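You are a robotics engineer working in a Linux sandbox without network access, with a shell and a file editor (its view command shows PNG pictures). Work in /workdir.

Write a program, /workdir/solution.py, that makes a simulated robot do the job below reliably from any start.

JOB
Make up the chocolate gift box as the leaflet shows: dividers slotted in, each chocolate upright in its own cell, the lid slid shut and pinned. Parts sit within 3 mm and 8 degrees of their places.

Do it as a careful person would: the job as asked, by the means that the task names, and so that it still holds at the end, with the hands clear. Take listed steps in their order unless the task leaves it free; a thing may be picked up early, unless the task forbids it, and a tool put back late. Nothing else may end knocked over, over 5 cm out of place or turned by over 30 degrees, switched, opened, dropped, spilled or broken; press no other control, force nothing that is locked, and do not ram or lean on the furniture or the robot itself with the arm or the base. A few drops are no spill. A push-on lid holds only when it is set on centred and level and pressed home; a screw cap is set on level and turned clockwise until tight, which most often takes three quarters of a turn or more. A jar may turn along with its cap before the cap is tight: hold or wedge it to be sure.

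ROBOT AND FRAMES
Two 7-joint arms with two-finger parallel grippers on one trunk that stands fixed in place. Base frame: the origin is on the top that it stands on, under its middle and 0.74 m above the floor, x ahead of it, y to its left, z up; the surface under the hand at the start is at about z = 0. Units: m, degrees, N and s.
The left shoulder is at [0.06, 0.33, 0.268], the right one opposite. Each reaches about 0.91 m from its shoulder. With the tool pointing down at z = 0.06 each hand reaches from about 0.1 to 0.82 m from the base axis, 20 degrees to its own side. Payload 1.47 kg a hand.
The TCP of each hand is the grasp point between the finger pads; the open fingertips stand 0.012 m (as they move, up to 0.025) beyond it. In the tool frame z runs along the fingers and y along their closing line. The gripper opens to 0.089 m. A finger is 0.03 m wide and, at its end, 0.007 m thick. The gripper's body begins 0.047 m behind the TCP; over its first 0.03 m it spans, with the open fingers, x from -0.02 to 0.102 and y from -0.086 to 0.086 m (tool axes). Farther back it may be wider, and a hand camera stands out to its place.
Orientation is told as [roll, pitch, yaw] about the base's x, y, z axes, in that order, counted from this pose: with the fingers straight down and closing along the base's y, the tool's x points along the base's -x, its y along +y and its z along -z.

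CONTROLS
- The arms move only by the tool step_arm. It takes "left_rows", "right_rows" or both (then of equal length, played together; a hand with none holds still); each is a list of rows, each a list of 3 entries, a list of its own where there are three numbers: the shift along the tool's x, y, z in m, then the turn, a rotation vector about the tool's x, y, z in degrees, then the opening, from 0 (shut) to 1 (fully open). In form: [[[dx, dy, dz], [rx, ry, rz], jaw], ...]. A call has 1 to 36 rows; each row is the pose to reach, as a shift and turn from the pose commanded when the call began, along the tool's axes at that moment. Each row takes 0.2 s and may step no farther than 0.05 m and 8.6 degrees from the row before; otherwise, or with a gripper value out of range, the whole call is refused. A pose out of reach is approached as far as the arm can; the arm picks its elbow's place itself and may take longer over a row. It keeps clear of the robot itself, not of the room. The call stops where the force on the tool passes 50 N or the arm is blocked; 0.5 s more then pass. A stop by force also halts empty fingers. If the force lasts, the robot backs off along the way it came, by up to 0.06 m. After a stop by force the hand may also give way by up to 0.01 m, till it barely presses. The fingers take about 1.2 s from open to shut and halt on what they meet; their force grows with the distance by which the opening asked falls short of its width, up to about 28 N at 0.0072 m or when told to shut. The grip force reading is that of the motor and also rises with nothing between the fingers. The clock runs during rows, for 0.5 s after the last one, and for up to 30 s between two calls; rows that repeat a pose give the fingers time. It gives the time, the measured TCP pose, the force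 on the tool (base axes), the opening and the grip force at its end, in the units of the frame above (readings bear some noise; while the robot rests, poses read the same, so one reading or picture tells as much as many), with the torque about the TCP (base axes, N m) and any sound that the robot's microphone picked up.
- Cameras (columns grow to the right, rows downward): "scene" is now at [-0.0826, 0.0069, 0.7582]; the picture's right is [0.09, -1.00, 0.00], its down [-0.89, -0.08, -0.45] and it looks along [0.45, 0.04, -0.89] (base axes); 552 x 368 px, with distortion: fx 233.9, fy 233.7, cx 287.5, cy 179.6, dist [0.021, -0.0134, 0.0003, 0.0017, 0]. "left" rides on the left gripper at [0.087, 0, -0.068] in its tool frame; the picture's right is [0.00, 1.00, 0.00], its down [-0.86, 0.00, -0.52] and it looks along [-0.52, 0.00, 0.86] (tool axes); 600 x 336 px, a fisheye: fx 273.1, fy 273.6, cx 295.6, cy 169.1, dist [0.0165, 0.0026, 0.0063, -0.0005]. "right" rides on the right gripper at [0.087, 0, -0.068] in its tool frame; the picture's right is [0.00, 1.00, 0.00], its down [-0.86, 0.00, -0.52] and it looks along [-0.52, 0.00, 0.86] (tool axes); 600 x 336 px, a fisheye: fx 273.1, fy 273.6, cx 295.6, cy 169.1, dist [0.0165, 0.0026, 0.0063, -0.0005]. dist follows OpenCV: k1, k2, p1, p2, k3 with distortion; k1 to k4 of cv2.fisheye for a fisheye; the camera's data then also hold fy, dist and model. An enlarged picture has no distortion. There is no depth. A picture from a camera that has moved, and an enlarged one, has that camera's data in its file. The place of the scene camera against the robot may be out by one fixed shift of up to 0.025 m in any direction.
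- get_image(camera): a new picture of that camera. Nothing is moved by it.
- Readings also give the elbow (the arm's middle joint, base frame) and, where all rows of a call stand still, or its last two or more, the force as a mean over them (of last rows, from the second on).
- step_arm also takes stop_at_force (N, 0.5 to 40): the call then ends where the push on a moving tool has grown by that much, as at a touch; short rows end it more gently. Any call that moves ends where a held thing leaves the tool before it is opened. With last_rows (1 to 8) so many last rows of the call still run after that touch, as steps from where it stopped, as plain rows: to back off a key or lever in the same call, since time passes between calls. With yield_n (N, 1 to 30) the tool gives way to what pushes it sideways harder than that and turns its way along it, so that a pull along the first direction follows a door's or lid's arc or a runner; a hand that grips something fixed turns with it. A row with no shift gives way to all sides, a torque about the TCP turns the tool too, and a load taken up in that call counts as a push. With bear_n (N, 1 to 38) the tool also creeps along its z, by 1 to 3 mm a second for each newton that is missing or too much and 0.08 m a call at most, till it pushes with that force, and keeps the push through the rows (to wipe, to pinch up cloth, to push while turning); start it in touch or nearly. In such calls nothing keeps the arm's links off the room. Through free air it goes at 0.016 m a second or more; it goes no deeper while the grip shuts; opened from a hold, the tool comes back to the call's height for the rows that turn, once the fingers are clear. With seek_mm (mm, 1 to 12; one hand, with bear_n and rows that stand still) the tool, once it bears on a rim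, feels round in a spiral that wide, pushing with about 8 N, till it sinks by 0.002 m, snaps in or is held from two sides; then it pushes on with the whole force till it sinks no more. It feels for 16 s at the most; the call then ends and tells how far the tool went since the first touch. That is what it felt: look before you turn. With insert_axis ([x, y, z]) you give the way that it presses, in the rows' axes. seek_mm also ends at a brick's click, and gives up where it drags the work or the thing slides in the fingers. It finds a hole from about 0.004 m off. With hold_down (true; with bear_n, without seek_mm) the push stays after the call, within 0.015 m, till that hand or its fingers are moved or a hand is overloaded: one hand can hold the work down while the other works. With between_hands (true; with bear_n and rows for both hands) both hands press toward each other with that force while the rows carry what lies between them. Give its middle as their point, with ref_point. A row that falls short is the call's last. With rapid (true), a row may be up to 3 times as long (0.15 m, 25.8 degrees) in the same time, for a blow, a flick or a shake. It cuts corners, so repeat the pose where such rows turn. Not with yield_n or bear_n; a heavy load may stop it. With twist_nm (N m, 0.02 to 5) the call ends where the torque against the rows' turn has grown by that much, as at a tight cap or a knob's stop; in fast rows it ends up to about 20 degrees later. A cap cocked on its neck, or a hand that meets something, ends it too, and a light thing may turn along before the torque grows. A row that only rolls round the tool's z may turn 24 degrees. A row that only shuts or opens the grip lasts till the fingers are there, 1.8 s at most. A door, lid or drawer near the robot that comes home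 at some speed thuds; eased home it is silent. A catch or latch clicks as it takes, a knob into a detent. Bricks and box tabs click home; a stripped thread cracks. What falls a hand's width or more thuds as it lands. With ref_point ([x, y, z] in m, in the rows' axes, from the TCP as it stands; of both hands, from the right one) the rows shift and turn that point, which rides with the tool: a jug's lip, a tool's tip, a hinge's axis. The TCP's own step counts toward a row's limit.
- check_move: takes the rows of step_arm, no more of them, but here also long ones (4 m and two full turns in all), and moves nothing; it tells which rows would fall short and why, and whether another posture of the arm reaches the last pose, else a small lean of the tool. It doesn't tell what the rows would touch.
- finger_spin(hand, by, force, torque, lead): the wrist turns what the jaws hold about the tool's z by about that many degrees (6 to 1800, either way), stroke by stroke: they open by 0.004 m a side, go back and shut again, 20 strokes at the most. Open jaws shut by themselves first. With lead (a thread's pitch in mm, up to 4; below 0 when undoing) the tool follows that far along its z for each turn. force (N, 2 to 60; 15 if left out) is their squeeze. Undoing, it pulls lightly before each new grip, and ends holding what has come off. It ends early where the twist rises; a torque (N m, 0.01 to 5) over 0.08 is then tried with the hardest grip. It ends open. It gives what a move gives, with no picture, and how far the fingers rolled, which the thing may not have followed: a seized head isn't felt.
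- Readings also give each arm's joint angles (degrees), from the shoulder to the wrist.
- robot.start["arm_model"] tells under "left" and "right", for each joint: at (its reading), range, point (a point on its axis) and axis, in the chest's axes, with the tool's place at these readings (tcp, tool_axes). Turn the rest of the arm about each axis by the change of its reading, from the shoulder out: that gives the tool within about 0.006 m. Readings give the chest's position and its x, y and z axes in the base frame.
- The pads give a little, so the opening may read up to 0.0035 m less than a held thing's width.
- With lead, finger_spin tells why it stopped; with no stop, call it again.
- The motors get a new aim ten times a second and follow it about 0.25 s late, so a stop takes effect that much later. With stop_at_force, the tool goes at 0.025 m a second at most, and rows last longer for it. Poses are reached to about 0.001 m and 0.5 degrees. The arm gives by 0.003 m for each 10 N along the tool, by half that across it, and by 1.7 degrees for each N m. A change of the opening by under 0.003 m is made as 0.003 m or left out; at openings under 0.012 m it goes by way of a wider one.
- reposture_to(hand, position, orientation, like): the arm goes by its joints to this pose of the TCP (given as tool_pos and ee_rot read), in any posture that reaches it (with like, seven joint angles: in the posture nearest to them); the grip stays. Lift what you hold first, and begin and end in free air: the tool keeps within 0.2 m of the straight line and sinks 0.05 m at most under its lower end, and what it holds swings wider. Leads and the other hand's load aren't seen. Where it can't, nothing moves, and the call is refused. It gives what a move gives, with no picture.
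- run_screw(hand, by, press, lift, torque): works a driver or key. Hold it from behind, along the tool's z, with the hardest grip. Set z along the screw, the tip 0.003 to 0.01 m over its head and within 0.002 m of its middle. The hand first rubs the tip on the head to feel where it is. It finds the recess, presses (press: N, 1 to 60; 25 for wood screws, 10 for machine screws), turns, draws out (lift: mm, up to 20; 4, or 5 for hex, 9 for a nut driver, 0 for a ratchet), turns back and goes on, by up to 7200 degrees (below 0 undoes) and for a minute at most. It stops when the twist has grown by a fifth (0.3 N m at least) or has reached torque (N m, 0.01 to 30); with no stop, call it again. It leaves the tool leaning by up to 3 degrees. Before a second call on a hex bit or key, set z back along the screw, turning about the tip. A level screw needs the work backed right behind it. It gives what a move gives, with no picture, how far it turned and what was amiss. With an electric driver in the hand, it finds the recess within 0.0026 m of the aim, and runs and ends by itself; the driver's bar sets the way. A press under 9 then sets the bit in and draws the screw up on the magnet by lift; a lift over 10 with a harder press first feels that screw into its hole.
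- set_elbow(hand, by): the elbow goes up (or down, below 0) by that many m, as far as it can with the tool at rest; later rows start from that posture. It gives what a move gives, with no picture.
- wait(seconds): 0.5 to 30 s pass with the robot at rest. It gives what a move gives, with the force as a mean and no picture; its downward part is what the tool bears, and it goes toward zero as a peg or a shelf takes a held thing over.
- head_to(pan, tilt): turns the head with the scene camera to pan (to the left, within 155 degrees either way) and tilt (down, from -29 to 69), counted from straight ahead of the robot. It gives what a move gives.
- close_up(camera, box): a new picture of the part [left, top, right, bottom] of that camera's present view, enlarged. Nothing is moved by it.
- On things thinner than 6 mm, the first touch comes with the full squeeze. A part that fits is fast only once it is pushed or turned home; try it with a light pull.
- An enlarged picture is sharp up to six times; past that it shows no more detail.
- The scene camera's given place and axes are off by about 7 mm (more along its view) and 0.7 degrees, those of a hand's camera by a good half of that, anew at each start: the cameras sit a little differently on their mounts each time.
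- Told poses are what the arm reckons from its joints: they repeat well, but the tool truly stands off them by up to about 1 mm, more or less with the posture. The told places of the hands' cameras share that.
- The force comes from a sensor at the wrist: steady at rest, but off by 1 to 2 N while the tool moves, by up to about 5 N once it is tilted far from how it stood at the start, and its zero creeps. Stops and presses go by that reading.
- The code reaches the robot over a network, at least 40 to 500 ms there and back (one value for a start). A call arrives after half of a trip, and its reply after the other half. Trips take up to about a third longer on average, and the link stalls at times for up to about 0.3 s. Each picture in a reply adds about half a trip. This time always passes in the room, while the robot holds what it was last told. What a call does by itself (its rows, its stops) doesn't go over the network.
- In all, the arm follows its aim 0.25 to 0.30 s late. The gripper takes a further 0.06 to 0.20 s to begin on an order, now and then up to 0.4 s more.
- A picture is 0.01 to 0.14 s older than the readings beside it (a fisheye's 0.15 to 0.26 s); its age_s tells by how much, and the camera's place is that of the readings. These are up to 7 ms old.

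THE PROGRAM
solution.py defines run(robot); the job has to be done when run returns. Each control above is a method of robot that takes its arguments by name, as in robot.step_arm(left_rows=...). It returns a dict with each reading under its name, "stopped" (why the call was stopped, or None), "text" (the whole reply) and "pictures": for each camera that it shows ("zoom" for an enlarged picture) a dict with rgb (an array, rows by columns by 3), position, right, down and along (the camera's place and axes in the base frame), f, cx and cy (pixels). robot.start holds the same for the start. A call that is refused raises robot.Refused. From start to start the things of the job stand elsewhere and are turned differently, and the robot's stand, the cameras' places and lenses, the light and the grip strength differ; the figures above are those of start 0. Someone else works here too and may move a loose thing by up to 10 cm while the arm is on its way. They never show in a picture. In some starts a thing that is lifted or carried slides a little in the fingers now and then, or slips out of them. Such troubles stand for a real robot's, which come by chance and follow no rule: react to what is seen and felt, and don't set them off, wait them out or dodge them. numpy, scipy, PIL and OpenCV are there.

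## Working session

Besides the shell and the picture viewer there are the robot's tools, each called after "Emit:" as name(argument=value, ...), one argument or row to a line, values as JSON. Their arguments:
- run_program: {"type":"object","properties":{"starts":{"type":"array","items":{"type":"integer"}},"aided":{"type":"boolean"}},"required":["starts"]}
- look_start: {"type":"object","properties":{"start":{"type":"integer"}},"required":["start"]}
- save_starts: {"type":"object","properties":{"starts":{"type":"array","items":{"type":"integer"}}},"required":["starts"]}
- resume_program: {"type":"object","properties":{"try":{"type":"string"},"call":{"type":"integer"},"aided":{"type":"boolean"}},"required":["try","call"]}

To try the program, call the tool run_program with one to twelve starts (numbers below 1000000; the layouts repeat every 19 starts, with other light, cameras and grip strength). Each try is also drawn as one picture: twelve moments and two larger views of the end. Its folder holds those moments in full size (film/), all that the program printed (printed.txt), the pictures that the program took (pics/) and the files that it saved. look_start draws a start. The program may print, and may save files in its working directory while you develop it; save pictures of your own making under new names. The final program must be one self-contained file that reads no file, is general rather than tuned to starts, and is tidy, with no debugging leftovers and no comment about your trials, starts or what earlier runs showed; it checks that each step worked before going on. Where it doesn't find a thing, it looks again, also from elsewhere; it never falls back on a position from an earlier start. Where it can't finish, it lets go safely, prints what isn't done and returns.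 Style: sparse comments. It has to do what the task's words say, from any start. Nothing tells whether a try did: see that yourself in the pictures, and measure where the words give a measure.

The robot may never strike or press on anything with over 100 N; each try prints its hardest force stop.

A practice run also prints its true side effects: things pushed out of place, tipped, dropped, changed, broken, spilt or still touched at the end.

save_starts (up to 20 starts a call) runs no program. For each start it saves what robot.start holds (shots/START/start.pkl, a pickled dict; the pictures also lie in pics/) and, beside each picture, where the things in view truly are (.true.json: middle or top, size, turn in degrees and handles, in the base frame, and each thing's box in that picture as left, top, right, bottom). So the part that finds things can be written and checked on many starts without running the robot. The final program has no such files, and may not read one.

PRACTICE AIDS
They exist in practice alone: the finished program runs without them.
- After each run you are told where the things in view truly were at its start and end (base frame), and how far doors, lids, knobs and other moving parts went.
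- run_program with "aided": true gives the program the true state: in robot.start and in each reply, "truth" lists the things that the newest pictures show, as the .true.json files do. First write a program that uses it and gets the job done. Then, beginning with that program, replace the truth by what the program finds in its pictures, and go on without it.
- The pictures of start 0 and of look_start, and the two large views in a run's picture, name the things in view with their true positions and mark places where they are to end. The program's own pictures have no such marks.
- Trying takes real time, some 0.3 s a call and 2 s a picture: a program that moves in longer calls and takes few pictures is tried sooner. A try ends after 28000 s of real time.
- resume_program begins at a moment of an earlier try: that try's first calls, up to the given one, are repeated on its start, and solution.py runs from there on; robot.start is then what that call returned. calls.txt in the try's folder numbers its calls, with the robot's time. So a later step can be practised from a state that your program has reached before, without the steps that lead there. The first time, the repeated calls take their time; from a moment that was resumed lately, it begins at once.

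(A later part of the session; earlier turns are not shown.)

```bash
cd /workdir && cat src/10_head.py src/15_shapes.py src/17_things.py
```

```text
"""Makes up the chocolate gift box: dividers, nine chocolates, sliding lid and lock pin.

Lengths are in metres and angles in degrees; a pose is a 4 x 4 matrix.
"""
import contextlib
import functools
import itertools
import math

import cv2
import numpy as np
from scipy import ndimage
from scipy.optimize import least_squares
from scipy.spatial.transform import Rotation

MM = 0.001
X, Y, Z = np.eye(3)


class Setback(Exception):
    """A step did not work; it may be tried again."""


class NoWay(Setback):
    """A hand cannot get to where it is wanted."""


# ---------------------------------------------------------------- geometry

def unit(v):
    v = np.asarray(v, float)
    return v / np.maximum(np.linalg.norm(v, axis=-1, keepdims=True), 1e-12)


def norm(v):
    return np.linalg.norm(v, axis=-1)


def wrap(angle, period=360):
    return (angle + period / 2) % period - period / 2


def heading(v):
    return np.degrees(np.arctan2(v[..., 1], v[..., 0]))


def toward(angle):
    return np.array([math.cos(math.radians(angle)), math.sin(math.radians(angle)), 0.0])


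def angle_between(a, b):
    return math.degrees(math.acos(np.clip(unit(a) @ unit(b), -1, 1)))


def rot(vector):
    return Rotation.from_rotvec(vector, degrees=True).as_matrix()


def rotvec(matrix):
    return Rotation.from_matrix(matrix).as_rotvec(degrees=True)


def upright_along(axis):
    """Axes whose z is the given one."""
    return rot(angle_between(Z, axis) * toward(heading(axis) + 90))


def pose(position=(0, 0, 0), axes=None):
    T = np.eye(4)
    T[:3, 3] = position
    if axes is not None:
        T[:3, :3] = axes
    return T


def flat_pose(x, y, yaw, z=0.0):
    return pose((x, y, z), rot(yaw * Z))


def inv(T):
    return pose(-T[:3, :3].T @ T[:3, 3], T[:3, :3].T)


def apply(T, points):
    return np.asarray(points) @ T[:3, :3].T + T[:3, 3]


def shifted(T, by):
    return pose(by) @ T


def turned(T, vector, about):
    return pose(about) @ pose(axes=rot(vector)) @ pose(-np.asarray(about)) @ T


def nudged(T, delta):
    """T moved by a shift and a rotation vector, both in its own axes."""
    return T @ pose(delta[:3], rot(delta[3:6]))


def offset(A, B):
    D = inv(A) @ B
    return np.r_[D[:3, 3], rotvec(D[:3, :3])]


def between(A, B, step=0.04, turn=8.0):
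    """Poses on the straight way from A (left out) to B."""
    d = offset(A, B)
    n = max(1, math.ceil(norm(d[:3]) / step), math.ceil(norm(d[3:]) / turn))
    return [nudged(A, d * (k + 1) / n) for k in range(n)]


def tool_axes(yaw, lean=0.0):
    """Fingers down, the camera on the side opposite to heading yaw; a positive lean raises the camera."""
    return rot(yaw * Z) @ rot(lean * Y) @ np.diag([-1.0, 1.0, -1.0])


def best_of(pairs):
    return max(pairs, key=lambda pair: pair[1])


def grid(xs=(0,), ys=(0,), zs=(0,)):
    """All points with these coordinates, given in mm."""
    return np.array(list(itertools.product(xs, ys, zs))) * MM


def block(xs, ys, zs):
    """An axis-parallel block as its low and high corner, from ranges in mm."""
    return np.array([sorted(xs), sorted(ys), sorted(zs)], float).T * MM
# ---------------------------------------------------------------- shapes

def blocked(points, eye, blocks):
    """Which of the points are hidden from the eye by one of the blocks."""
    sight = (eye - points)[:, None]
    sight = np.where(abs(sight) < 1e-9, 1e-9, sight)
    a = (blocks[:, 0] + 0.15 * MM - points[:, None]) / sight
    b = (blocks[:, 1] - 0.15 * MM - points[:, None]) / sight
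    enter, leave = np.minimum(a, b).max(2), np.maximum(a, b).min(2)
    return ((leave > np.maximum(enter, 0)) & (enter < 1)).any(1)


class Solid:
    """A shape made of blocks, with points and directions along its edges."""

    def __init__(self, blocks, spacing=2.5 * MM):
        self.blocks = np.array(blocks)
        self.hulls = [np.array(list(itertools.product(*part.T))) for part in self.blocks]
        points, directions = [], []
        for part, hull in zip(self.blocks, self.hulls):
            for along, u, v in ((X, Y, Z), (Y, Z, X), (Z, X, Y)):
                length = (part[1] - part[0]) @ along
                count = max(3, round(length / np.sum(spacing * along)))
                run = np.outer((np.arange(count) + 0.5) / count * length, along)
                edge = (hull[hull @ along == part[0] @ along][:, None] + run).reshape(-1, 3)
                around = edge[:, None, None] + 0.05 * MM * np.array([u + v, u - v, v - u, -u - v])[:, None]
                filled = ((around > self.blocks[:, 0]) & (around < self.blocks[:, 1])).all(3).any(2)
                points.append(edge[filled.sum(1) % 2 == 1])
                directions.append(np.tile(along, (len(points[-1]), 1)))
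        self.points, self.directions = np.concatenate(points), np.concatenate(directions)

    def distance(self, points):
        return norm(points[..., None, :] - np.clip(points[..., None, :], *self.blocks.swapaxes(0, 1))).min(-1)

    def edges(self, eye):
        """Points and directions on the edges that the eye sees."""
        seen = ~blocked(self.points, eye, self.blocks)
        return self.points[seen], self.directions[seen]


class Lathe:
    """A shape that is round about its z axis, from pairs of height and radius in mm."""

    def __init__(self, *profile):
        self.z, self.r = np.array(profile).T * MM
        circle = rot(np.arange(0, 360, 12)[:, None] * Z) @ X
        self.rings = self.r[:, None, None] * circle + self.z[:, None, None] * Z
        self.points = self.rings.reshape(-1, 3)
        self.hulls = np.split(self.points, len(circle) * (1 + np.flatnonzero(np.diff(self.z) == 0)))
        self.blocks = np.array([(hull.min(0), hull.max(0)) for hull in self.hulls]) * (0.85, 0.85, 1)
        self.radius = self.r.max()

    def extent(self, cosine):
        """How far the shape reaches in directions at this cosine to its axis."""
        cosine = np.clip(cosine, -1, 1)[..., None]
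        return (self.z * cosine + self.r * np.sqrt(1 - cosine ** 2)).max(-1)

    def distance(self, points):
        cosines = np.cos(np.radians(np.arange(0, 181, 10)))
        reach = points[..., 2:] * cosines + norm(points[..., None, :2]) * np.sqrt(1 - cosines ** 2)
        return (reach - self.extent(cosines)).max(-1)

    def edges(self, eye):
        """Points and directions on the outline, and on the rim of a flat end that faces the eye."""
        camera = inv(pose(eye, upright_along(-eye)))

        def flat(points):
            local = apply(camera, points)
            return np.float32(local[:, :2] / local[:, 2:] * norm(eye) / MM)

        outlines = [hull[cv2.convexHull(flat(hull), returnPoints=False)[:, 0]] for hull in self.hulls]
        rims = [self.rings[k] for k, sign in ((0, -1), (-1, 1)) if self.r[k] > 8 * MM and sign * unit(eye - self.z[k] * Z)[2] > 0.2]
        points, directions = [], []
        for loop in outlines + rims:
            sides = np.roll(loop, -1, 0) - loop
            run = np.r_[0, np.cumsum(norm(flat(loop + sides) - flat(loop)))]
            part, k = np.modf(np.interp(np.arange(0, run[-1] - 0.1, 1.2), run, np.arange(len(run))))
            k = k.astype(int)
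            along = loop[k] + part[:, None] * sides[k]
            covers = [flat(other) for other in outlines if other is not loop and len(outlines) > 1]
            free = [all(cv2.pointPolygonTest(cover, p, False) < 0 for cover in covers) for p in flat(along)]
            points.append(along[free])
            directions.append(unit(sides[k][free]))
        return np.concatenate(points), np.concatenate(directions)


def box_shape():
    blocks = [block((-80, 80), (-75.5, 75.5), (0, 5.1)),
              block((-80, -73.2), (-75.5, 75.5), (41.6, 45.8)), block((-80, -76.5), (-75.5, 75.5), (36.9, 41.6))]
    for s in (-1, 1):
        blocks += [block((-80, 80), (s * 68.05, s * 75.5), (5.1, 36.9)),
                   block((s * 72.5, s * 80), (-68.05, 68.05), (5.1, 36.9)),
                   block((-76.5, 68), (s * 71.2, s * 75.5), (36.9, 41.6)),
                   block((68, 80), (s * 72.3, s * 75.5), (36.9, 41.6)),
                   block((-73.2, 68), (s * 68.65, s * 75.5), (41.6, 45.8))]
        blocks += [block(xs, (s * 64.55, s * 68.05), (5.1, 36.9)) for xs in ((-72.5, -25.5), (-21.5, 21.5), (25.5, 72.5))]
        blocks += [block((s * 69.05, s * 72.5), ys, (5.1, 36.9)) for ys in ((-64.55, -24), (-20, 20), (24, 64.55))]
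    return Solid(blocks)


class Board(Solid):
    """A divider with chamfered corners; its two notches open upward (up = 1) or downward (-1)."""

    def __init__(self, half, notch, up):
        self.half, self.notches_on_top = half * MM, [notch * MM] * (up > 0)
        top = 9.85
        spans = ((-half, -notch - 2.1), (2.1 - notch, notch - 2.1), (notch + 2.1, half))
        super().__init__([block((-half, half), (-1.5, 1.5), (0, -up * top))] + [block(xs, (-1.5, 1.5), (0, up * top)) for xs in spans])
        end = [(half - 1, -top), (half, 1 - top), (half, top - 1), (half - 1, top), (notch + 3.1, top), (notch + 2.1, top - 1),
               (notch + 2.1, -0.6), (notch - 2.1, -0.6), (notch - 2.1, top - 1), (notch - 3.1, top)]
        corners = np.array([(s * x, 0, up * z) for s in (1, -1) for x, z in end[::s]])[::up] * MM
        sides = np.roll(corners, -1, 0) - corners
        faces = np.cross(Y, unit(sides))
        marks = []
        for corner, side, face, face_before in zip(corners, sides, faces, np.roll(faces, 1, 0)):
            marks += [(corner + y * Y, Y, face, face_before) for y in np.linspace(-0.8, 0.8, 5) * MM]
            marks += [(corner + run * unit(side) + s * 1.5 * MM * Y, unit(side), face, s * Y)
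                      for s in (-1, 1) for run in np.arange(2 * MM, norm(side), 4 * MM)]
        self.marks = np.array(marks).swapaxes(0, 1)

    def edges(self, eye):
        points, directions, *faces = self.marks
        seen = (np.array(faces) * unit(eye - points)).sum(2).max(0) > 0
        seen &= ~blocked(points + 1.5 * MM * unit(eye - points), eye, self.blocks)
        return points[seen], directions[seen]


def fingertip(gap):
    """How far the fingertips stand beyond the TCP at this opening."""
    return math.sqrt(0.055 ** 2 - (gap / 2 - 0.0089) ** 2) - 0.03


def hand_blocks(gap):
    tip, g = fingertip(gap) / MM, gap / MM
    blocks = [block((-24, 24), (-46, 46), (-44, -77)), block((-34, 34), (-46, 46), (-77, -150)),
              block((-50, -30), (-18, 18), (-75, -110)), block((72, 103), (-14, 14), (-57, -92))]
    for s in (-1, 1):
        blocks += [block((-15, 15), (s * g / 2, s * (g / 2 + 7)), (tip, tip - 42)),
                   block((-9, 9), (s * (g / 2 + 7), s * (g / 2 + 14)), (tip - 7.5, tip - 42)),
                   block((-14, 14), (s * g / 2, s * (g / 2 + 30)), (tip - 42, tip - 56)),
                   block((-9, 9), (s * 20, s * (49 + 0.38 * g)), (tip - 56, -77))]
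    return np.array(blocks)


@functools.cache
def hand_points(gap):
    """Points on the outside of the fingers, and of the rest of the hand."""
    blocks = hand_blocks(gap)
    slim = blocks[:, 1, 2] > 0
    return Solid(blocks[slim], 7 * MM).points, Solid(blocks[~slim], 20 * MM).points[::2]
# ---------------------------------------------------------------- the things

# Hue, saturation and lightness, once the table has been made its usual blue.
COLOURS = {
    "table": ((-180, -90), (0.06, 9), (-9, 9)),
    "glass": ((-150, -131), (0.06, 9), (-9, 9)),
    "pale": ((-180, 180), (0, 0.075), (-0.45, 9)),
    "cream": ((35, 110), (0.065, 0.2), (-0.4, 9)),
    "red": ((-25, 14), (0.3, 9), (-9, 9)),
    "bark": ((-90, 60), (0.03, 0.35), (-9, -0.6)),
    "brown": ((14, 45), (0.12, 0.7), (-9, -0.1)),
    "wood": ((28, 57), (0.2, 0.75), (-9, 9)),
    "tan": ((55, 88), (0.16, 0.5), (-9, 9)),
    "gold": ((63, 90), (0.5, 9), (-9, 9)),
    "green": ((90, 135), (0.22, 9), (-9, 9)),
}


class Kind:
    """A kind of thing. Its looks from above, at height z, are patches of colour that stand out from their rims."""

    def __init__(self, name, shape, z, *patches):
        self.name, self.shape, self.z, self.patches = name, shape, z * MM, patches
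        self.colours = patches[0][0] if patches else None


class Thing:
    def __init__(self, kind, T):
        self.kind, self.shape, self.T = kind, kind.shape, T

    @property
    def middle(self):
        return apply(self.T, (self.shape.points.min(0) + self.shape.points.max(0)) / 2)

    @property
    def tilt(self):
        return angle_between(self.T[:3, 2], Z)


def patch(colours, xs, ys, rim=0, weight=1.0, band=999):
    return colours, block(xs, ys, (0, 0))[:, :2], rim * MM, weight, band * MM


# A chocolate's origin is this far above its foot, the pin's is in its head.
WAIST = 12 * MM


def chocolate(name, colours, *profile):
    return Kind(name, Lathe(*(np.array(profile) - (WAIST / MM, 0))), 16, patch(colours, (-12, 12), (-12, 12), 14))


def plain(name, colours, x, y, z):
    return Kind(name, Solid([block((-x, x), (-y, y), (0, z))]), z, patch(colours, (-x, x), (-y, y), 10))


# The box's x points to the side where the lid goes in, its y to the back row.
FLOOR, LEDGE, PIN_X = 5.1 * MM, 36.9 * MM, 74.3 * MM
BOX = Kind("box", box_shape(), 44, patch("wood", (-80, 80), (-75.5, 75.5), 10, band=7))
BAR = Kind("lid's bar", Solid([block((68.75, 79.85), (-70.8, 70.8), (3, 18))]), 15)
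LID = Kind("lid", Solid([*BAR.shape.blocks, block((-75.5, 79.85), (-71, 71), (0, 3))]), 15,
           patch("wood", (68.75, 79.85), (-71, 71), 8), patch("glass", (-75, 65), (-71, 71), 20, 0.3))
LONG = Kind("long divider", Board(71.95, 23.5, 1), 3, patch("tan", (-72, 72), (-10, 10), 6))
SHORT = Kind("short divider", Board(67.45, 22, -1), 3, patch("tan", (-67.5, 67.5), (-10, 10), 6))
PIN = Kind("pin", Lathe((-41, 0.6), (-36.8, 2.35), (-12.7, 2.35), (-12.7, 4.9), (-6.7, 4.9), (-6.7, 8.8), (1.2, 9),
                        (4.6, 7.6), (6.8, 5.2)), 12, patch("red", (-7, 7), (-7, 7), 7))
TOADSTOOL = chocolate("toadstool", "red", (0, 13.5), (1, 14), (13.4, 13.9), (19.1, 12.7), (24.7, 8.8), (27, 2.8))
MOSS = chocolate("moss", "green", (0, 10.2), (4.9, 13.8), (15.3, 14.1), (21.9, 11.6), (26, 4.5))
SNOWDROP = chocolate("snowdrop", "cream", (0, 14.1), (12.1, 14.1), (20.2, 9), (28, 1))
ACORN = chocolate("acorn", "gold brown bark", (0, 9.8), (3.5, 14.1), (12.2, 14.5), (20.4, 11.5), (25.8, 6.6), (29, 1.1))
STUMP = chocolate("stump", "bark brown wood tan", (0, 14.6), (23.5, 12.9), (24, 12.4))
DIVIDERS = LONG, SHORT
SMALL = PIN, TOADSTOOL, MOSS, SNOWDROP, ACORN, STUMP
RACK = plain("rack", "tan", 45, 81, 15.6)
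RACK_FULL = plain("rack with dividers", "tan", 76, 81, 29)
SLAB = plain("slab", "pale", 85, 85, 12)
HOLDER = Kind("pin holder", Lathe((0, 24), (34, 24)), 32, patch("tan", (-20, 20), (-20, 20), 14))
LEAFLET = Kind("leaflet", Solid([block((0.62 * z, 195), (-212 - z / 25, 212 + z / 25), (z, z + 10)) for z in range(0, 270, 10)], 1.0), 0,
               patch("pale cream", (0, 20), (-210, 210)), patch("table", (-20, 0), (-210, 210)),
               patch("table", (5, 150), (-205, 205), weight=-2),
               patch("table", (0, 20), (215, 240), weight=0.4), patch("table", (0, 20), (-215, -240), weight=0.4))
MAST = Kind("mast", Solid([block((-60, 81), (-30, 30), (62, 112)), block((-120, 25), (-25, 25), (0, 900))], 1.0), 0)
MAST_FOOT = Kind("mast foot", Lathe((0, 56), (62, 56)), 0)
ARM_BASE = Kind("arm base", Lathe((0, 57), (340, 57)), 0)
ARM_FOOT = Kind("arm foot", Lathe((0, 64), (12, 64)), 0)
KEEP_OUT = Kind("zone round an arm's base", Lathe((0, 80), (200, 80)), 0)

# How far above its foot the fingertips hold a chocolate.
HOLDS = {TOADSTOOL: 7 * MM, MOSS: 9.5 * MM, SNOWDROP: 8.5 * MM, ACORN: 6.5 * MM, STUMP: 12 * MM}
DIVIDER_Z = FLOOR + 9.8 * MM
ROWS = {1: (TOADSTOOL, STUMP, SNOWDROP), 0: (SNOWDROP, ACORN, MOSS), -1: (MOSS, TOADSTOOL, STUMP)}
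# The leaflet's steps: each part, and its place in the box's frame.
STEPS = [(LONG, flat_pose(0, y, 0, DIVIDER_Z)) for y in (0.022, -0.022)]
STEPS += [(SHORT, flat_pose(x, 0, 90, DIVIDER_Z)) for x in (-0.0235, 0.0235)]
STEPS += [(ROWS[j][i + 1], pose((0.047 * i, 0.044 * j, FLOOR + WAIST))) for j in ROWS for i in (-1, 1, 0)]
STEPS += [(LID, pose((0, 0, LEDGE))), (PIN, pose((PIN_X, 0, LEDGE + 30.7 * MM)))]
```

```bash
cd /workdir && cat src/20_arm.py
```

```text
# ---------------------------------------------------------------- arms

FULL_OPENING = 0.0888
# Balls that cover an arm, from the shoulder to the camera.
BALL_RADII = np.array([60, 60, 55, 52, 60, 65, 65, 48, 45, 50, 50, 45, 45, 42, 40, 50, 70, 40, 25]) * MM
WHOLE_ARM, UPPER_ARM, FOREARM, LOWER_ARM = slice(0, 19), slice(0, 4), slice(4, 9), slice(4, 15)
WRIST_AND_HAND, CAMERA = slice(9, 19), slice(18, 19)


def tool_pose(reply, side):
    axes = Rotation.from_euler("xyz", reply[f"{side}_ee_rot"], degrees=True).as_matrix() @ tool_axes(0)
    return pose(reply[f"{side}_tool_pos"], axes)


def camera_pose(picture):
    axes = np.array([picture[name] for name in ("right", "down", "along")]).T
    return pose(picture["position"], rot(rotvec(axes)))


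class Chain:
    """Kinematics of one arm, for many postures at once."""

    def __init__(self, start, side):
        model = start["arm_model"][side]
        chest = pose(start["chest position"], np.array(start["chest axes"]).T)
        self.at = np.array(model["at"])
        self.low, self.high = np.array(model["range"]).T
        self.points = apply(chest, model["point"])
        self.axes = unit(np.array(model["axis"]) @ chest[:3, :3].T)
        self.tool = chest @ pose(model["tcp"], rot(rotvec(np.array(model["tool_axes"]).T)))
        self.camera = inv(tool_pose(start, side)) @ camera_pose(start["pictures"][side])
        self.shoulder = self.points[0]
        self.sense = np.sign(self.axes[0, 2])

    def forward(self, q):
        """Tool poses, and a point and the axis of each joint."""
        q = np.atleast_2d(q)
        T = np.tile(np.eye(4), (len(q), 1, 1))
        points, axes = [], []
        for point, axis, angle in zip(self.points, self.axes, (q - self.at).T):
            points.append(T[:, :3, :3] @ point + T[:, :3, 3])
            axes.append(T[:, :3, :3] @ axis)
            joint = np.tile(np.eye(4), (len(q), 1, 1))
            joint[:, :3, :3] = rot(angle[:, None] * axis)
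            joint[:, :3, 3] = point - joint[:, :3, :3] @ point
            T = T @ joint
        return T @ self.tool, np.stack(points, 1), np.stack(axes, 1)

    def tool_at(self, q):
        return self.forward(q)[0][0]

    def solve(self, goals, q, hold_swivel=False, rounds=8):
        """Postures near q for the goal poses, and whether they reach them."""
        goals = np.reshape(goals, (-1, 4, 4))
        q = np.array(np.broadcast_to(q, (len(goals), 7)), float)
        for k in range(rounds + 1):
            T, points, axes = self.forward(q)
            turn = np.radians(rotvec(goals[:, :3, :3] @ T[:, :3, :3].transpose(0, 2, 1)))
            miss = np.c_[goals[:, :3, 3] - T[:, :3, 3], 0.3 * turn]
            if k == rounds or abs(miss).max() < 2e-5:
                break
            J = np.concatenate([np.cross(axes, T[:, None, :3, 3] - points), 0.3 * axes], 2)
            if hold_swivel:
                J[:, 2] = 0
            step = J @ np.linalg.solve(J.transpose(0, 2, 1) @ J + 1e-4 * np.eye(6), miss[..., None])
            step = np.degrees(step[..., 0])
            q += step / np.maximum(1, abs(step).max(1, keepdims=True) / 25)
        return q, norm(miss) < 0.5 * MM

    def posture(self, goals, swivel=0.0):
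        """Elbow-up postures for the goal poses, with the third joint at swivel."""
        goals = np.reshape(goals, (-1, 4, 4))
        q = np.tile([0, 0, 0, 120, 0, 60, 0.0], (len(goals), 1))
        q[:, 2] = self.sense * np.asarray(swivel)
        q[:, 0] = self.sense * heading(goals[:, :3, 3] - 0.2 * goals[:, :3, 2] - self.shoulder) - q[:, 2]
        twist = Rotation.from_matrix(self.forward(q)[0][:, :3, :3].transpose(0, 2, 1) @ goals[:, :3, :3]).as_quat()
        q[:, 6] = self.sense * np.degrees(2 * np.arctan2(twist[:, 2], twist[:, 3]))
        q, reached = self.solve(goals, q, hold_swivel=True, rounds=20)
        q[:, 4::2] = wrap(q[:, 4::2])
        return q, reached

    def balls(self, q):
        """Tool poses, and the middles of the balls that cover the arm."""
        T, points, axes = self.forward(q)
        shoulder, elbow, wrist = points[:, 1], points[:, 3], points[:, 4]
        _, side, up, out, fore, cuff, _ = self.sense * axes.swapaxes(0, 1)
        upper = [shoulder, shoulder + 0.06 * side, shoulder + 0.06 * side + 0.1 * up, shoulder + 0.19 * up]
        lower = [elbow, elbow - 0.1 * out, elbow - 0.1 * out + 0.07 * fore, wrist - 0.18 * fore,
                 wrist - 0.08 * fore - 0.05 * cuff, wrist - 0.05 * cuff, wrist]
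        hand = [T[:, :3, 3] - back * T[:, :3, 2] for back in (0.275, 0.245, 0.2, 0.155, 0.11, 0.06, 0.005)]
        return T, np.stack([*upper, *lower, *hand, T[:, :3, 3] + T[:, :3, :3] @ self.camera[:3, 3]], 1)

    def looking_at(self, target, distance, side, slant):
        """The tool pose at which the camera sees the target from a heading, at a slant from the vertical."""
        camera = pose(axes=tool_axes(side + 180, angle_between(self.camera[:3, 2], Z) - slant)) @ self.camera
        camera[:3, 3] = target - distance * camera[:3, 2]
        return camera @ inv(self.camera)

    def slack(self, q):
        """Degrees to the nearest joint limit; the elbow may fold nearly all the way."""
        return np.minimum(q - self.low, (self.high - q) * (1, 1, 1, 4, 1, 1, 1)).min(-1)


class Hand:
    """One arm with its gripper and camera."""

    def __init__(self, robot, side):
        self.robot, self.side = robot, side
        self.chain = Chain(robot.start, side)
        # How far the camera and the joints truly stand from their told places.
        self.mount, self.offsets = np.eye(4), np.zeros(7)
        self.calibrated, self.table_tint = False, None
        # What the hand holds, in the tool's frame, and the tool's pose when it took it.
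        self.load, self.taken_at = None, None
        self.read(robot.start)
        self.aim = self.T
        self.gap = self.opening
        self.trail = []

    def error(self, q):
        """What turns a told pose into the true one in this posture."""
        told, true = self.chain.forward([q, q + self.offsets])[0]
        return true @ inv(told)

    def read(self, reply):
        def value(name):
            return np.array(reply[f"{self.side}_{name}"], float)

        self.q = value("joint angles")
        self.T = self.error(self.q) @ tool_pose(reply, self.side)
        self.force, self.moment = value("wrist_force"), value("moment")
        self.opening, self.squeeze = float(value("opening")), float(value("grasp_force"))
        self.stopped = reply["stopped"] or ("out of reach" if f"{self.side} hand out of reach" in reply["text"] else None)
        self.emptied = "left the tool" in (self.stopped or "")
        if self.load and (self.emptied or self.opening < self.gap + 0.7 * MM):
            name, self.load, self.aim = self.load.kind.name, None, self.T
            raise Setback(f"the {name} slipped out of the fingers")

    def rows(self, path):
        jaw = float(np.clip(self.gap / FULL_OPENING, 0, 1))
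        return {f"{self.side}_rows": [[*offset(self.aim, T).reshape(2, 3).tolist(), jaw] for T in path]}

    def can_reach(self, goal):
        return "fall short" not in self.robot.check_move(**self.rows(between(self.aim, goal, 0.02)))["text"]

    def move(self, *goals, step=0.04, dwell=0, **options):
        """Straight moves through the goal poses; returns why they stopped, or None."""
        path = [self.aim]
        for goal in goals:
            path += between(path[-1], goal, step)
        path = path[1:] + path[-1:] * dwell
        for first in range(0, len(path), 36):
            part = path[first:first + 36]
            self.read(self.robot.step_arm(**self.rows(part), **options))
            self.aim = self.T if self.stopped else part[-1]
            if self.stopped:
                break
        return self.move(*goals[-1:], step=step, dwell=dwell, **options) if self.emptied else self.stopped

    def jaws(self, gap, dwell=1):
        self.gap = gap
        self.move(dwell=dwell)

    def rest(self, seconds=0.5):
        self.read(self.robot.wait(seconds=seconds))

    def swing(self, goal, q, splits=3):
        """A move by the joints to the goal pose, in posture q; a long one that is refused is made in halves."""
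        told = inv(self.error(q)) @ goal
        angles = Rotation.from_matrix(told[:3, :3] @ tool_axes(0).T).as_euler("xyz", degrees=True)
        try:
            self.read(self.robot.reposture_to(hand=self.side, position=told[:3, 3].tolist(),
                                              orientation=angles.tolist(), like=q.tolist()))
        except self.robot.Refused:
            if not splits or abs(q - self.q).max() < 25:
                raise
            halfway = (self.q + q) / 2
            self.swing(self.chain.tool_at(halfway), halfway, splits - 1)
            self.swing(goal, q, splits - 1)
        self.aim = self.T if self.stopped else goal
        if self.stopped:
            raise Setback(f"the {self.side} arm was stopped on its way")

    def picture(self, direction=Z, spread=35.0):
        """An enlarged picture of all within spread degrees of a direction in the camera's axes."""
        lens = self.robot.start["pictures"][self.side]
        height, width = np.shape(lens["rgb"])[:2]
        middle = np.array([lens["cx"], lens["cy"]]) + lens["f"] * math.radians(angle_between(direction, Z)) * unit(direction[:2])
        half = np.array([max(50, lens["f"] * math.radians(spread)), 5])
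        box = np.clip([middle - half, middle + half], 0, (width - 1, height - 1)).round().astype(int)
        return View(self, self.robot.close_up(camera=self.side, box=box.ravel().tolist())["pictures"]["zoom"])

    def picture_of(self, target, radius):
        direction = apply(inv(self.T @ self.chain.camera @ self.mount), target)
        return self.picture(direction, math.degrees(math.atan2(radius, norm(direction))))
```

```bash
cd /workdir && cat src/30_vision.py src/35_round.py src/37_boards.py
```

```text
# ---------------------------------------------------------------- pictures

TABLE_TINT = np.array([-0.09, -0.12])


def sample(image, pixels):
    return cv2.remap(image, pixels.astype(np.float32), None, cv2.INTER_LINEAR, borderMode=cv2.BORDER_REPLICATE)


def raw_tones(image):
    red, green, blue = np.moveaxis(image, -1, 0)
    return np.stack([red - green, green - blue, green], -1)


def table_tint(views):
    """The tint of the table, the bluest large surface, as one camera shows it."""
    tones = np.concatenate([raw_tones(view.image[::4, ::4]).reshape(-1, 3) for view in views])
    tints = tones[tones[:, 2] > np.percentile(tones[:, 2], 20), :2]
    low, high = np.percentile(tints.sum(1), (10, 45))
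    return np.median(tints[(tints.sum(1) > low) & (tints.sum(1) < high)], 0)


def coloured(tones, colours):
    values = heading(tones), norm(tones[..., :2]), tones[..., 2]
    return np.any([np.all([(v >= low) & (v <= high) for v, (low, high) in zip(values, COLOURS[name])], 0)
                   for name in colours.split()], 0)


def with_grain(grain, directions):
    angle = 2 * np.radians(heading(directions))
    return grain[..., 0] * np.cos(angle) + grain[..., 1] * np.sin(angle)


def screens_of(things):
    return [(thing.T, thing.shape.blocks) for thing in things]


class View:
    """An enlarged picture from a hand's camera."""

    def __init__(self, hand, picture):
        self.hand, self.q = hand, hand.q
        fingers = hand_blocks(hand.opening) + [[-MM], [MM]]
        self.screens = [(hand.T, fingers[fingers[:, 0, 0] < 0.05])]
        self.told = camera_pose(picture)
        self.f, self.centre = picture["f"], np.array([picture["cx"], picture["cy"]])
        self.image = cv2.GaussianBlur(np.log(np.asarray(picture["rgb"], np.float32) + 4), (0, 0), 0.8)
        self.size = np.array(self.image.shape[1::-1])
        self.locate()

    def locate(self):
        self.T = self.hand.error(self.q) @ self.told @ self.hand.mount
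        return self.T

    @property
    def eye(self):
        return self.T[:3, 3]

    def project(self, points):
        local = apply(inv(self.T), points)
        return local[..., :2] / np.maximum(local[..., 2:], MM) * self.f + self.centre

    def rays(self, pixels):
        flat = (pixels - self.centre) / self.f
        return unit(np.concatenate([flat, np.ones_like(flat[..., :1])], -1) @ self.T[:3, :3].T)

    def tones(self):
        """Red and yellow tint and lightness of each pixel; not a number where the hand is in the way."""
        tones = raw_tones(self.image)
        tones[..., :2] += TABLE_TINT - self.hand.table_tint
        tones[(self.image.max(2) > math.log(253)) & (self.image.min(2) > math.log(225)), :2] = 0
        grid = np.stack(np.meshgrid(*[np.arange(2, n, 5.0) for n in self.size]), -1)
        seen = self.sees(self.eye + 0.2 * self.rays(grid.reshape(-1, 2))).reshape(grid.shape[:2])
        seen = cv2.resize(cv2.erode(np.uint8(seen), None), self.size, interpolation=cv2.INTER_NEAREST) > 0
        tones[~seen] = np.nan
        table = coloured(tones, "table")
        tones[..., 2] -= np.median(tones[table if table.mean() > 0.1 else seen, 2])
        return tones

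    def sees(self, points, screens=()):
        """Which points are in the picture and not behind the hand or one of the screens (pose and blocks)."""
        pixels = self.project(points)
        seen = ((pixels > 4) & (pixels < self.size - 5)).all(1)
        for T, blocks in [*self.screens, *screens]:
            seen[seen] = ~blocked(apply(inv(T), points[seen]), apply(inv(T), self.eye), blocks)
        return seen

    def shows(self, colours, points):
        return coloured(sample(self.tones, self.project(points)[None])[0], colours)

    def covered(self, things, margin):
        """The pixels that these things take up."""
        mask = np.zeros(self.image.shape[:2], np.uint8)
        for thing in things:
            width = max(1, round(2 * margin * self.f / norm(thing.T[:3, 3] - self.eye)))
            for hull in thing.shape.hulls:
                corners = np.minimum(apply(thing.T, hull), (np.inf, np.inf, 0.8 * self.eye[2]))
                if (apply(inv(self.T), corners)[:, 2] > 0.01).all():
                    outline = cv2.convexHull(np.int32(self.project(corners)))
                    cv2.polylines(cv2.fillConvexPoly(mask, outline, 1), [outline], True, 1, width)
        return mask > 0

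    def grain(self):
        """The edge at each pixel, as a vector of at most unit length at twice its angle."""
        down, right = np.gradient(self.image, axis=(0, 1))
        edge = ((right + 1j * down) ** 2).sum(2)
        return -np.dstack([edge.real, edge.imag]) / (abs(edge)[..., None] + 0.025 ** 2)

    def nearest_edges(self, points, directions, reach):
        """For points on a model's edges: the planes of sight through the picture's edges nearby, in the camera's axes."""
        pixels = self.project(points)
        along = unit(self.project(points + 0.1 * MM * directions) - pixels)
        across = along[:, ::-1] * [-1, 1]
        radius = np.maximum(2, reach * self.f / norm(points - self.eye))[:, None]
        steps = np.arange(-math.ceil(radius.max()) - 2, radius.max() + 2.5, 0.5)
        line = pixels[:, None] + steps[:, None] * across[:, None]
        profile = np.mean([sample(self.image, line + k * along[:, None]) for k in (-2, 0, 2)], 0)
        slope, steps = norm(profile[:, 2:] - profile[:, :-2]), steps[2:-2]
        before, here, after = slope[:, :-2], slope[:, 1:-1], slope[:, 2:]
        peak = (here >= before) & (here >= after) & (here > 0.03) & (abs(steps) <= radius)
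        score = peak * np.minimum(here, 0.12) * np.exp(-(steps / radius) ** 2)
        at = np.arange(len(points)), score.argmax(1)
        fine = (before[at] - after[at]) / np.minimum(before[at] - 2 * here[at] + after[at], -1e-6)
        found = pixels + (steps[at[1]] + np.clip(fine / 4, -0.5, 0.5))[:, None] * across
        return unit(np.cross(self.rays(found), self.rays(found + along))) @ self.T[:3, :3], score[at] > 0


def fit_edges(views, shape, T, spread, reach=3 * MM, screens=()):
    """The pose near T that lays the shape's edges on those of the pictures, and the share of them that is found.

    spread is the doubt in T along and about its axes.
    """
    x = np.zeros(6)

    def placed(x):
        return nudged(T, x * spread)

    def misses(x):
        P = placed(x)
        return np.concatenate([(apply(inv(view.T) @ P, points) * normals).sum(1) for view, points, normals in matches])

    for reach in np.geomspace(reach, 0.5 * MM, 7):
        P, matches, expected = placed(x), [], 0
        for view in views:
            points, directions = shape.edges(apply(inv(P), view.eye))
            seen = view.sees(apply(P, points), screens)
            if seen.any():
                normals, found = view.nearest_edges(apply(P, points[seen]), directions[seen] @ P[:3, :3].T, reach)
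                matches.append((view, points[seen][found], normals[found]))
                expected += seen.sum()
        if not matches:
            return T, 0.0
        miss = misses(x)
        J = np.array([misses(x + 1e-3 * step) - miss for step in np.eye(len(x))]).T / 1e-3
        for _ in range(4):
            weight = 1 / (1 + (3 * miss / reach) ** 2) / (0.5 * MM) ** 2
            x = x - np.linalg.solve(J.T @ (J * weight[:, None]) + np.eye(len(x)), J.T @ (weight * miss) + x)
            miss = misses(x)
    return placed(x), float(np.sum(abs(miss) < 0.4 * MM) / expected)


class Mosaic:
    """A level plane at height z as it looks from above, pieced together from pictures."""

    def __init__(self, views, z, low, high, cell, without=()):
        self.cell = cell
        self.points = np.stack(np.meshgrid(*map(np.arange, low[:2], high[:2], [cell] * 2), [z], indexing="ij"), -1)[:, :, 0]
        self.tones = np.full(self.points.shape, np.nan, np.float32)
        least = np.full(self.points.shape[:2], np.inf)
        for view in views:
            tones = np.where(view.covered(without, 4 * MM)[..., None], np.nan, view.tones)
            tones = sample(tones, view.project(self.points))
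            coarseness = norm(self.points - view.eye) / view.f
            better = (coarseness < least) & np.isfinite(tones[..., 0])
            self.tones[better], least[better] = tones[better], coarseness[better]

    def erase(self, middle, radius):
        self.tones[norm((self.points - middle)[..., :2]) < radius] = np.nan

    def best_match(self, patches, yaws=(0,)):
        """The level pose at which the patches fit best, and how well (1 for a perfect patch)."""
        half = math.ceil(max(norm(abs(corners).max(0) + rim) for _, corners, rim, *_ in patches) / self.cell)
        around = np.moveaxis(np.mgrid[-half:half + 1, -half:half + 1], 0, -1) * self.cell
        masks = {colours: np.float32(coloured(self.tones, colours)) for colours, *_ in patches}

        def area(local, low, high):
            return np.clip(np.minimum(local - low, high - local) / self.cell + 0.5, 0, 1).prod(-1)

        best = None, -np.inf
        for yaw in yaws:
            local = around @ rot(yaw * Z)[:2, :2]
            kernels = dict.fromkeys(masks, 0)
            for colours, (low, high), rim, weight, band in patches:
                whole = area(local, low, high)
                inside, ring = whole - area(local, low + band, high - band), area(local, low - rim, high + rim) - whole
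                kernels[colours] += weight * (inside / inside.sum() - ring / max(ring.sum(), 1))
            score = sum(cv2.filter2D(masks[name], -1, kernels[name], borderType=cv2.BORDER_CONSTANT) for name in masks)
            if score.max() > best[1]:
                best = flat_pose(*self.points.reshape(-1, 3)[score.argmax(), :2], yaw), score.max()
        return best
# ---------------------------------------------------------------- round things in pictures

def spiral(count):
    """Directions spread evenly over the sphere."""
    z = np.linspace(1, -1, count)
    return np.array([math.sqrt(1 - h * h) * toward(137.508 * k) + h * Z for k, h in enumerate(z)])


DIRECTIONS = spiral(2500)
ROUND = (3 * MM, 3 * MM, 3 * MM, 8, 8, 0.01)


def level(T):
    """The same pose of a round thing, with its y axis level."""
    return pose(T[:3, 3], rot(heading(T[:3, 2]) * Z) @ rot(angle_between(T[:3, 2], Z) * Y))


def outline(view, colours, middle, radius):
    """Lines of sight along the outline of the thing that is seen in the direction of middle."""
    tones = np.nan_to_num(view.tones[::2, ::2])
    pixels = np.stack(np.meshgrid(*[np.arange(0, n, 2) for n in view.size]), -1)
    away = norm(np.cross(view.rays(pixels), middle - view.eye)) / radius
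    alike, solid = coloured(tones, colours), ~coloured(tones, "table")
    labels = np.uint8(np.select([alike & (away < 0.6), alike & (away < 1.3) | solid & (away < 0.8), away < 1.8],
                                [cv2.GC_FGD, cv2.GC_PR_FGD, cv2.GC_PR_BGD], cv2.GC_BGD))
    if np.sum(labels == cv2.GC_FGD) < 30:
        return None
    image = np.uint8(np.clip(128 + np.dstack([120 * np.tanh(2.5 * tones[..., :2]), 50 * tones[..., 2]]), 0, 255))
    cv2.grabCut(image, labels, None, np.zeros((1, 65)), np.zeros((1, 65)), 4, cv2.GC_INIT_WITH_MASK)
    mask = cv2.morphologyEx(labels & 1, cv2.MORPH_OPEN, cv2.getStructuringElement(cv2.MORPH_ELLIPSE, (7, 7)))
    contours = cv2.findContours(mask, cv2.RETR_EXTERNAL, cv2.CHAIN_APPROX_NONE)[0]
    return view.rays(2.0 * max(contours, key=len)[:, 0]) if contours else None


def tangent_planes(view, rays, distance, screens):
    """Outward normals of the planes of sight that graze an outline where nothing stands in front of it."""
    sight = unit(rays.mean(0))
    around = rot(np.arange(0, 360, 5)[:, None] * sight) @ unit(np.cross(sight, view.T[:3, 0]))
    reach = rays / (rays @ sight)[:, None] @ around.T
    beside = view.eye + distance * rays[reach.argmax(0)] + 1.2 * MM * around
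    return unit(around - reach.max(0)[:, None] * sight)[view.sees(beside, screens)]


def fit_tangents(shape, normals, eyes, axes):
    """For each direction of a round shape's axis: its foot's place between the planes, and the share that it touches."""
    wanted = (normals * eyes).sum(1) - shape.extent(axes @ normals.T)
    weight = np.ones_like(wanted)
    for tolerance in np.geomspace(3 * MM, 0.35 * MM, 8):
        weighted = weight[:, None] * normals.T
        feet = np.linalg.solve(weighted @ normals + 1e-9 * np.eye(3), weighted @ wanted[..., None])[..., 0]
        weight = 1 / (1 + ((feet @ normals.T - wanted) / tolerance) ** 2)
    return feet, weight.mean(1)


def pin_guesses(views, middles):
    """For each direction of the pin's axis: its head's place, and how much the pictures show a shaft there."""
    across = [np.eye(3) - np.outer(*[unit(middle - view.eye)] * 2) for view, middle in zip(views, middles)]
    head = np.linalg.solve(sum(across), sum(a @ view.eye for a, view in zip(across, views)))
    shaft = head - DIRECTIONS[:, None] * np.linspace(0.015, 0.036, 8)[:, None]
    scores = 0
    for view in views:
        slope = cv2.morphologyEx(view.image, cv2.MORPH_GRADIENT, np.ones((9, 9))).max(2)
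        side = 2.35 * MM * unit(np.cross(DIRECTIONS, head - view.eye))[:, None]
        edged = sum(np.minimum(sample(slope, view.project(shaft + sign * side)), 0.25) for sign in (-1, 1))
        scores += ((0.3 + edged) * coloured(sample(view.tones, view.project(shaft)), "tan wood cream")).mean(1)
    return np.tile(head, (len(DIRECTIONS), 1)), scores / len(views) / 2


def outline_near(view, kind, near, radius=0.035):
    T, score = Mosaic([view], near[2], near - radius, near + radius, MM).best_match(kind.patches)
    rays = outline(view, kind.colours, T[:3, 3] + near[2] * Z, kind.shape.radius) if score > 0.2 else None
    if rays is None:
        raise Setback(f"the {kind.name} is not where it was")
    return rays


def fit_round(views, outlines, kind, near, screens):
    """The pose of a chocolate or the pin, the share of its edges that is found, and its lead over other poses."""
    if kind is PIN:
        places, scores = pin_guesses(views, [view.eye + rays.mean(0) for view, rays in zip(views, outlines)])
    else:
        normals = [tangent_planes(view, rays, norm(near - view.eye), screens) for view, rays in zip(views, outlines)]
        eyes = np.repeat([view.eye for view in views], [len(n) for n in normals], 0)
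        places, scores = fit_tangents(kind.shape, np.concatenate(normals), eyes, DIRECTIONS)
    picks = [0]
    for _ in range(5):
        picks.append(np.where((DIRECTIONS @ DIRECTIONS[picks].T).max(1) < (0.997 if kind is PIN else 0.95), scores, 0).argmax())
    fits = []
    for k in picks:
        T, share = fit_edges(views, kind.shape, pose(places[k], upright_along(DIRECTIONS[k])), ROUND, 2 * MM, screens)
        fits.append((share + scores[(DIRECTIONS @ T[:3, 2]) > 0.995].max(), share, T))
    best, share, T = max(fits, key=lambda fit: fit[0])
    return T, share, best - max([score for score, _, other in fits if angle_between(other[:3, 2], T[:3, 2]) > 20], default=0)


def strange_grain(view, known):
    """The picture's grain without the edges of the known things."""
    grain = view.grain()
    for thing in known:
        points, directions = thing.shape.edges(apply(inv(thing.T), view.eye))
        dashes = apply(thing.T, points[:, None] + directions[:, None] * [[-2 * MM], [2 * MM]])
        dashes = dashes[view.sees(dashes.mean(1), screens_of(other for other in known if other is not thing))]
        cv2.polylines(grain, np.int32(view.project(dashes).round()), False, (0, 0), 4)
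    return grain


def find_among(views, kind, known, places):
    """The pose of a round thing near one of the places, among the known things, or None."""
    random = np.random.default_rng(0)
    outlines = [np.array(kind.shape.edges(0.22 * rot(tilt * Y) @ Z)) for tilt in range(2, 184, 4)]
    outlines = np.array([edges[:, np.linspace(0, edges.shape[1] - 1, 48).astype(int)] for edges in outlines])
    signs = [np.float32(np.dstack([strange_grain(view, known), coloured(view.tones, kind.colours)])) for view in views]

    def scores(view, signs, places, axes):
        sight = unit(view.eye - places)
        across = unit(np.cross(axes, sight))
        tilts = np.degrees(np.arccos(np.clip((sight * axes).sum(1), -1, 1)))
        points, directions = outlines[np.int32(tilts / 4)].swapaxes(0, 1) @ np.stack([np.cross(across, axes), across, axes], 1)
        pixels, ahead, inside = (view.project(places[:, None] + p) for p in (points, points + MM * directions, 0.7 * points))
        return (with_grain(sample(signs, pixels), ahead - pixels) + 0.1 * sample(signs, inside)[..., 2]).mean(1)

    x = np.stack([random.choice(places, 30000), random.choice(DIRECTIONS, 30000)], 1)
    for scale in np.geomspace(4, 0.7, 10):
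        x = x[np.all([thing.shape.distance(apply(inv(thing.T), x[:, 0])) > 0.6 * kind.shape.radius for thing in known], 0)]
        x[:, 1] = unit(x[:, 1])
        total = sum(scores(view, cv2.GaussianBlur(sign, (0, 0), scale), *x.swapaxes(0, 1)) for view, sign in zip(views, signs))
        best = x[np.argsort(-total)[:150]]
        x = np.repeat(best, 30, 0) + random.normal(0, scale, (4500, 2, 3)) * [[MM], [0.3]] * random.random((4500, 1, 1)) ** 2
    note("among", round(total.max() / len(views), 2))
    if total.max() < 0.43 * len(views):
        return None
    return fit_edges(views, kind.shape, pose(best[0, 0], upright_along(best[0, 1])), ROUND, 2 * MM, screens_of(known))[0]
# ---------------------------------------------------------------- dividers in pictures

SLOTS = [pose((0, y * MM, 18.8 * MM)) for y in (-63, 63, -21, 21)]


def divider_in(view, slot):
    """The divider that stands in a slot of the rack, told by the ends and notches along its top, or None."""
    run, shifts = np.arange(-0.1, 0.1, 0.25 * MM), np.arange(-0.018, 0.018, 0.25 * MM)
    top = apply(slot, run[:, None] * X + grid(ys=(-0.6, 0, 0.6), zs=(9.8,))[:, None])
    slope = norm(np.gradient(sample(view.image, view.project(top)).mean(0), axis=0))
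    for kind in DIVIDERS:
        marks = [(kind.shape.half - 0.3 * MM, 5, 1)] + [(notch, 25, 2) for notch in kind.shape.notches_on_top]
        scores = np.min([weight * np.interp(shifts + sign * at, run, ndimage.maximum_filter1d(slope, window))
                         for at, window, weight in marks for sign in (-1, 1)], 0)
        if scores.max() > 0.04:
            return Thing(kind, flat_pose(*apply(slot, shifts[scores.argmax()] * X)[:2], heading(slot[:3, 0]), SLOTS[0][2, 3]))
    return None


def slide_of(view, divider):
    """How far a held divider has slid along its length, by where its colour ends in the picture."""
    eye = apply(inv(divider.T), view.eye)
    outward, half = np.sign(eye[0]) * X, divider.shape.half
    run = np.arange(-0.03, 0.015, 0.25 * MM)[:, None]
    line = (half + run) * outward + grid(ys=(-0.6, 0, 0.6), zs=[8.85 * np.sign(half - abs(eye[0]))])[:, None]
    tints = raw_tones(sample(view.image, view.project(apply(divider.T, line))).mean(0))[:, :2]
    likeness = np.clip(0.13 - norm(tints - np.median(tints[:70], 0)), -0.02, 0.02)
    return run[np.cumsum(likeness).argmax()] * outward


def stray_signs(view, known):
    """For each pixel: whether it shows a divider's wood (1), a known thing (0) or neither (-1), and its grain."""
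    tan = coloured(view.tones, "tan")
    told = view.covered(known, 1.5 * MM) | np.isnan(view.tones[..., 0])
    grain = view.grain() * ~view.covered([thing for thing in known if thing.kind in DIVIDERS], MM)[..., None]
    signs = np.float32(np.dstack([np.where(told, 0, 2.0 * tan - 1), grain]))
    signs[[0, -1]] = signs[:, [0, -1]] = 0
    return signs


def stray_poses(x):
    """Poses from places and from roll, pitch and yaw."""
    poses = np.tile(np.eye(4), (len(x), 1, 1))
    poses[:, :3, 3], poses[:, :3, :3] = x[:, :3], Rotation.from_euler("xyz", x[:, 3:], degrees=True).as_matrix()
    return poses


def stray_scores(view, signs, shape, poses):
    run = np.linspace(-0.97, 0.97, 18) * shape.half / MM
    face, rims = carried(poses, grid(run, zs=(-6, 0, 6))), view.project(carried(poses, grid(run, (-1.5, 1.5), (-9.85, 9.85))))
    sight = abs(unit(view.eye - poses[:, None, :3, 3]) @ poses[:, :3, :3])[:, 0]
    edged = with_grain(sample(signs, rims)[..., 1:].mean(1), rims[:, -1] - rims[:, 3])
    return sample(signs, view.project(face))[..., 0].mean(1) * (sight @ (0, 1, 0.15)) + 0.7 * edged


def find_stray(views, kind, known):
    """The pose of a divider that the pictures show apart from the known things, and the share of its edges that is found."""
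    random = np.random.default_rng(0)
    signs, seeds = [stray_signs(view, known) for view in views], []
    for view, sign in zip(views, signs):
        rays = view.rays(np.argwhere(cv2.erode(sign[..., 0], None) > 0)[:, ::-1])
        seeds += list(view.eye + rays * (random.uniform(0, 0.035, (len(rays), 1)) - view.eye[2]) / rays[:, 2:])
    if len(seeds) < 50:
        raise Setback(f"the {kind.name} is nowhere to be seen")
    fits = []
    for roll in (0, 90):
        x = np.c_[random.choice(seeds, 12000), random.normal((roll, 0, 0), (0, 3, 999), (12000, 3))]
        x[:, :3] += stray_poses(x)[:, :3, 0] * random.uniform(-0.07, 0.07, (len(x), 1))
        for scale in np.geomspace(4, 0.5, 12):
            poses = stray_poses(x)
            scores = sum(stray_scores(view, cv2.GaussianBlur(sign, (0, 0), scale), kind.shape, poses) for view, sign in zip(views, signs))
            scores += 50 * np.minimum(carried(poses, kind.shape.hulls[0])[..., 2].min(1), 0)
            best = x[np.argsort(-scores)[:60]]
            x = np.repeat(best, 40, 0) + random.normal(0, scale, (2400, 6)) * (MM, MM, MM, 3, 1, 0.8) * random.random((2400, 1))
        fits += [fit_edges(views, kind.shape, stray_poses(best)[0] @ pose(axes=rot(flip * X)), (3 * MM, 2 * MM, 2 * MM, 5, 2, 2),
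                           2 * MM, screens_of(known)) for flip in (0, 180)]
    note("stray", [round(f[1], 2) for f in fits])
    # Notches show poorly on one that stands, but it hardly ever lands upside down.
    return max(fits, key=lambda fit: fit[1] - 0.1 * (fit[0][2, 2] < -0.9))


def roll_of(T):
    return math.degrees(math.atan2(T[2, 1], T[2, 2]))
```

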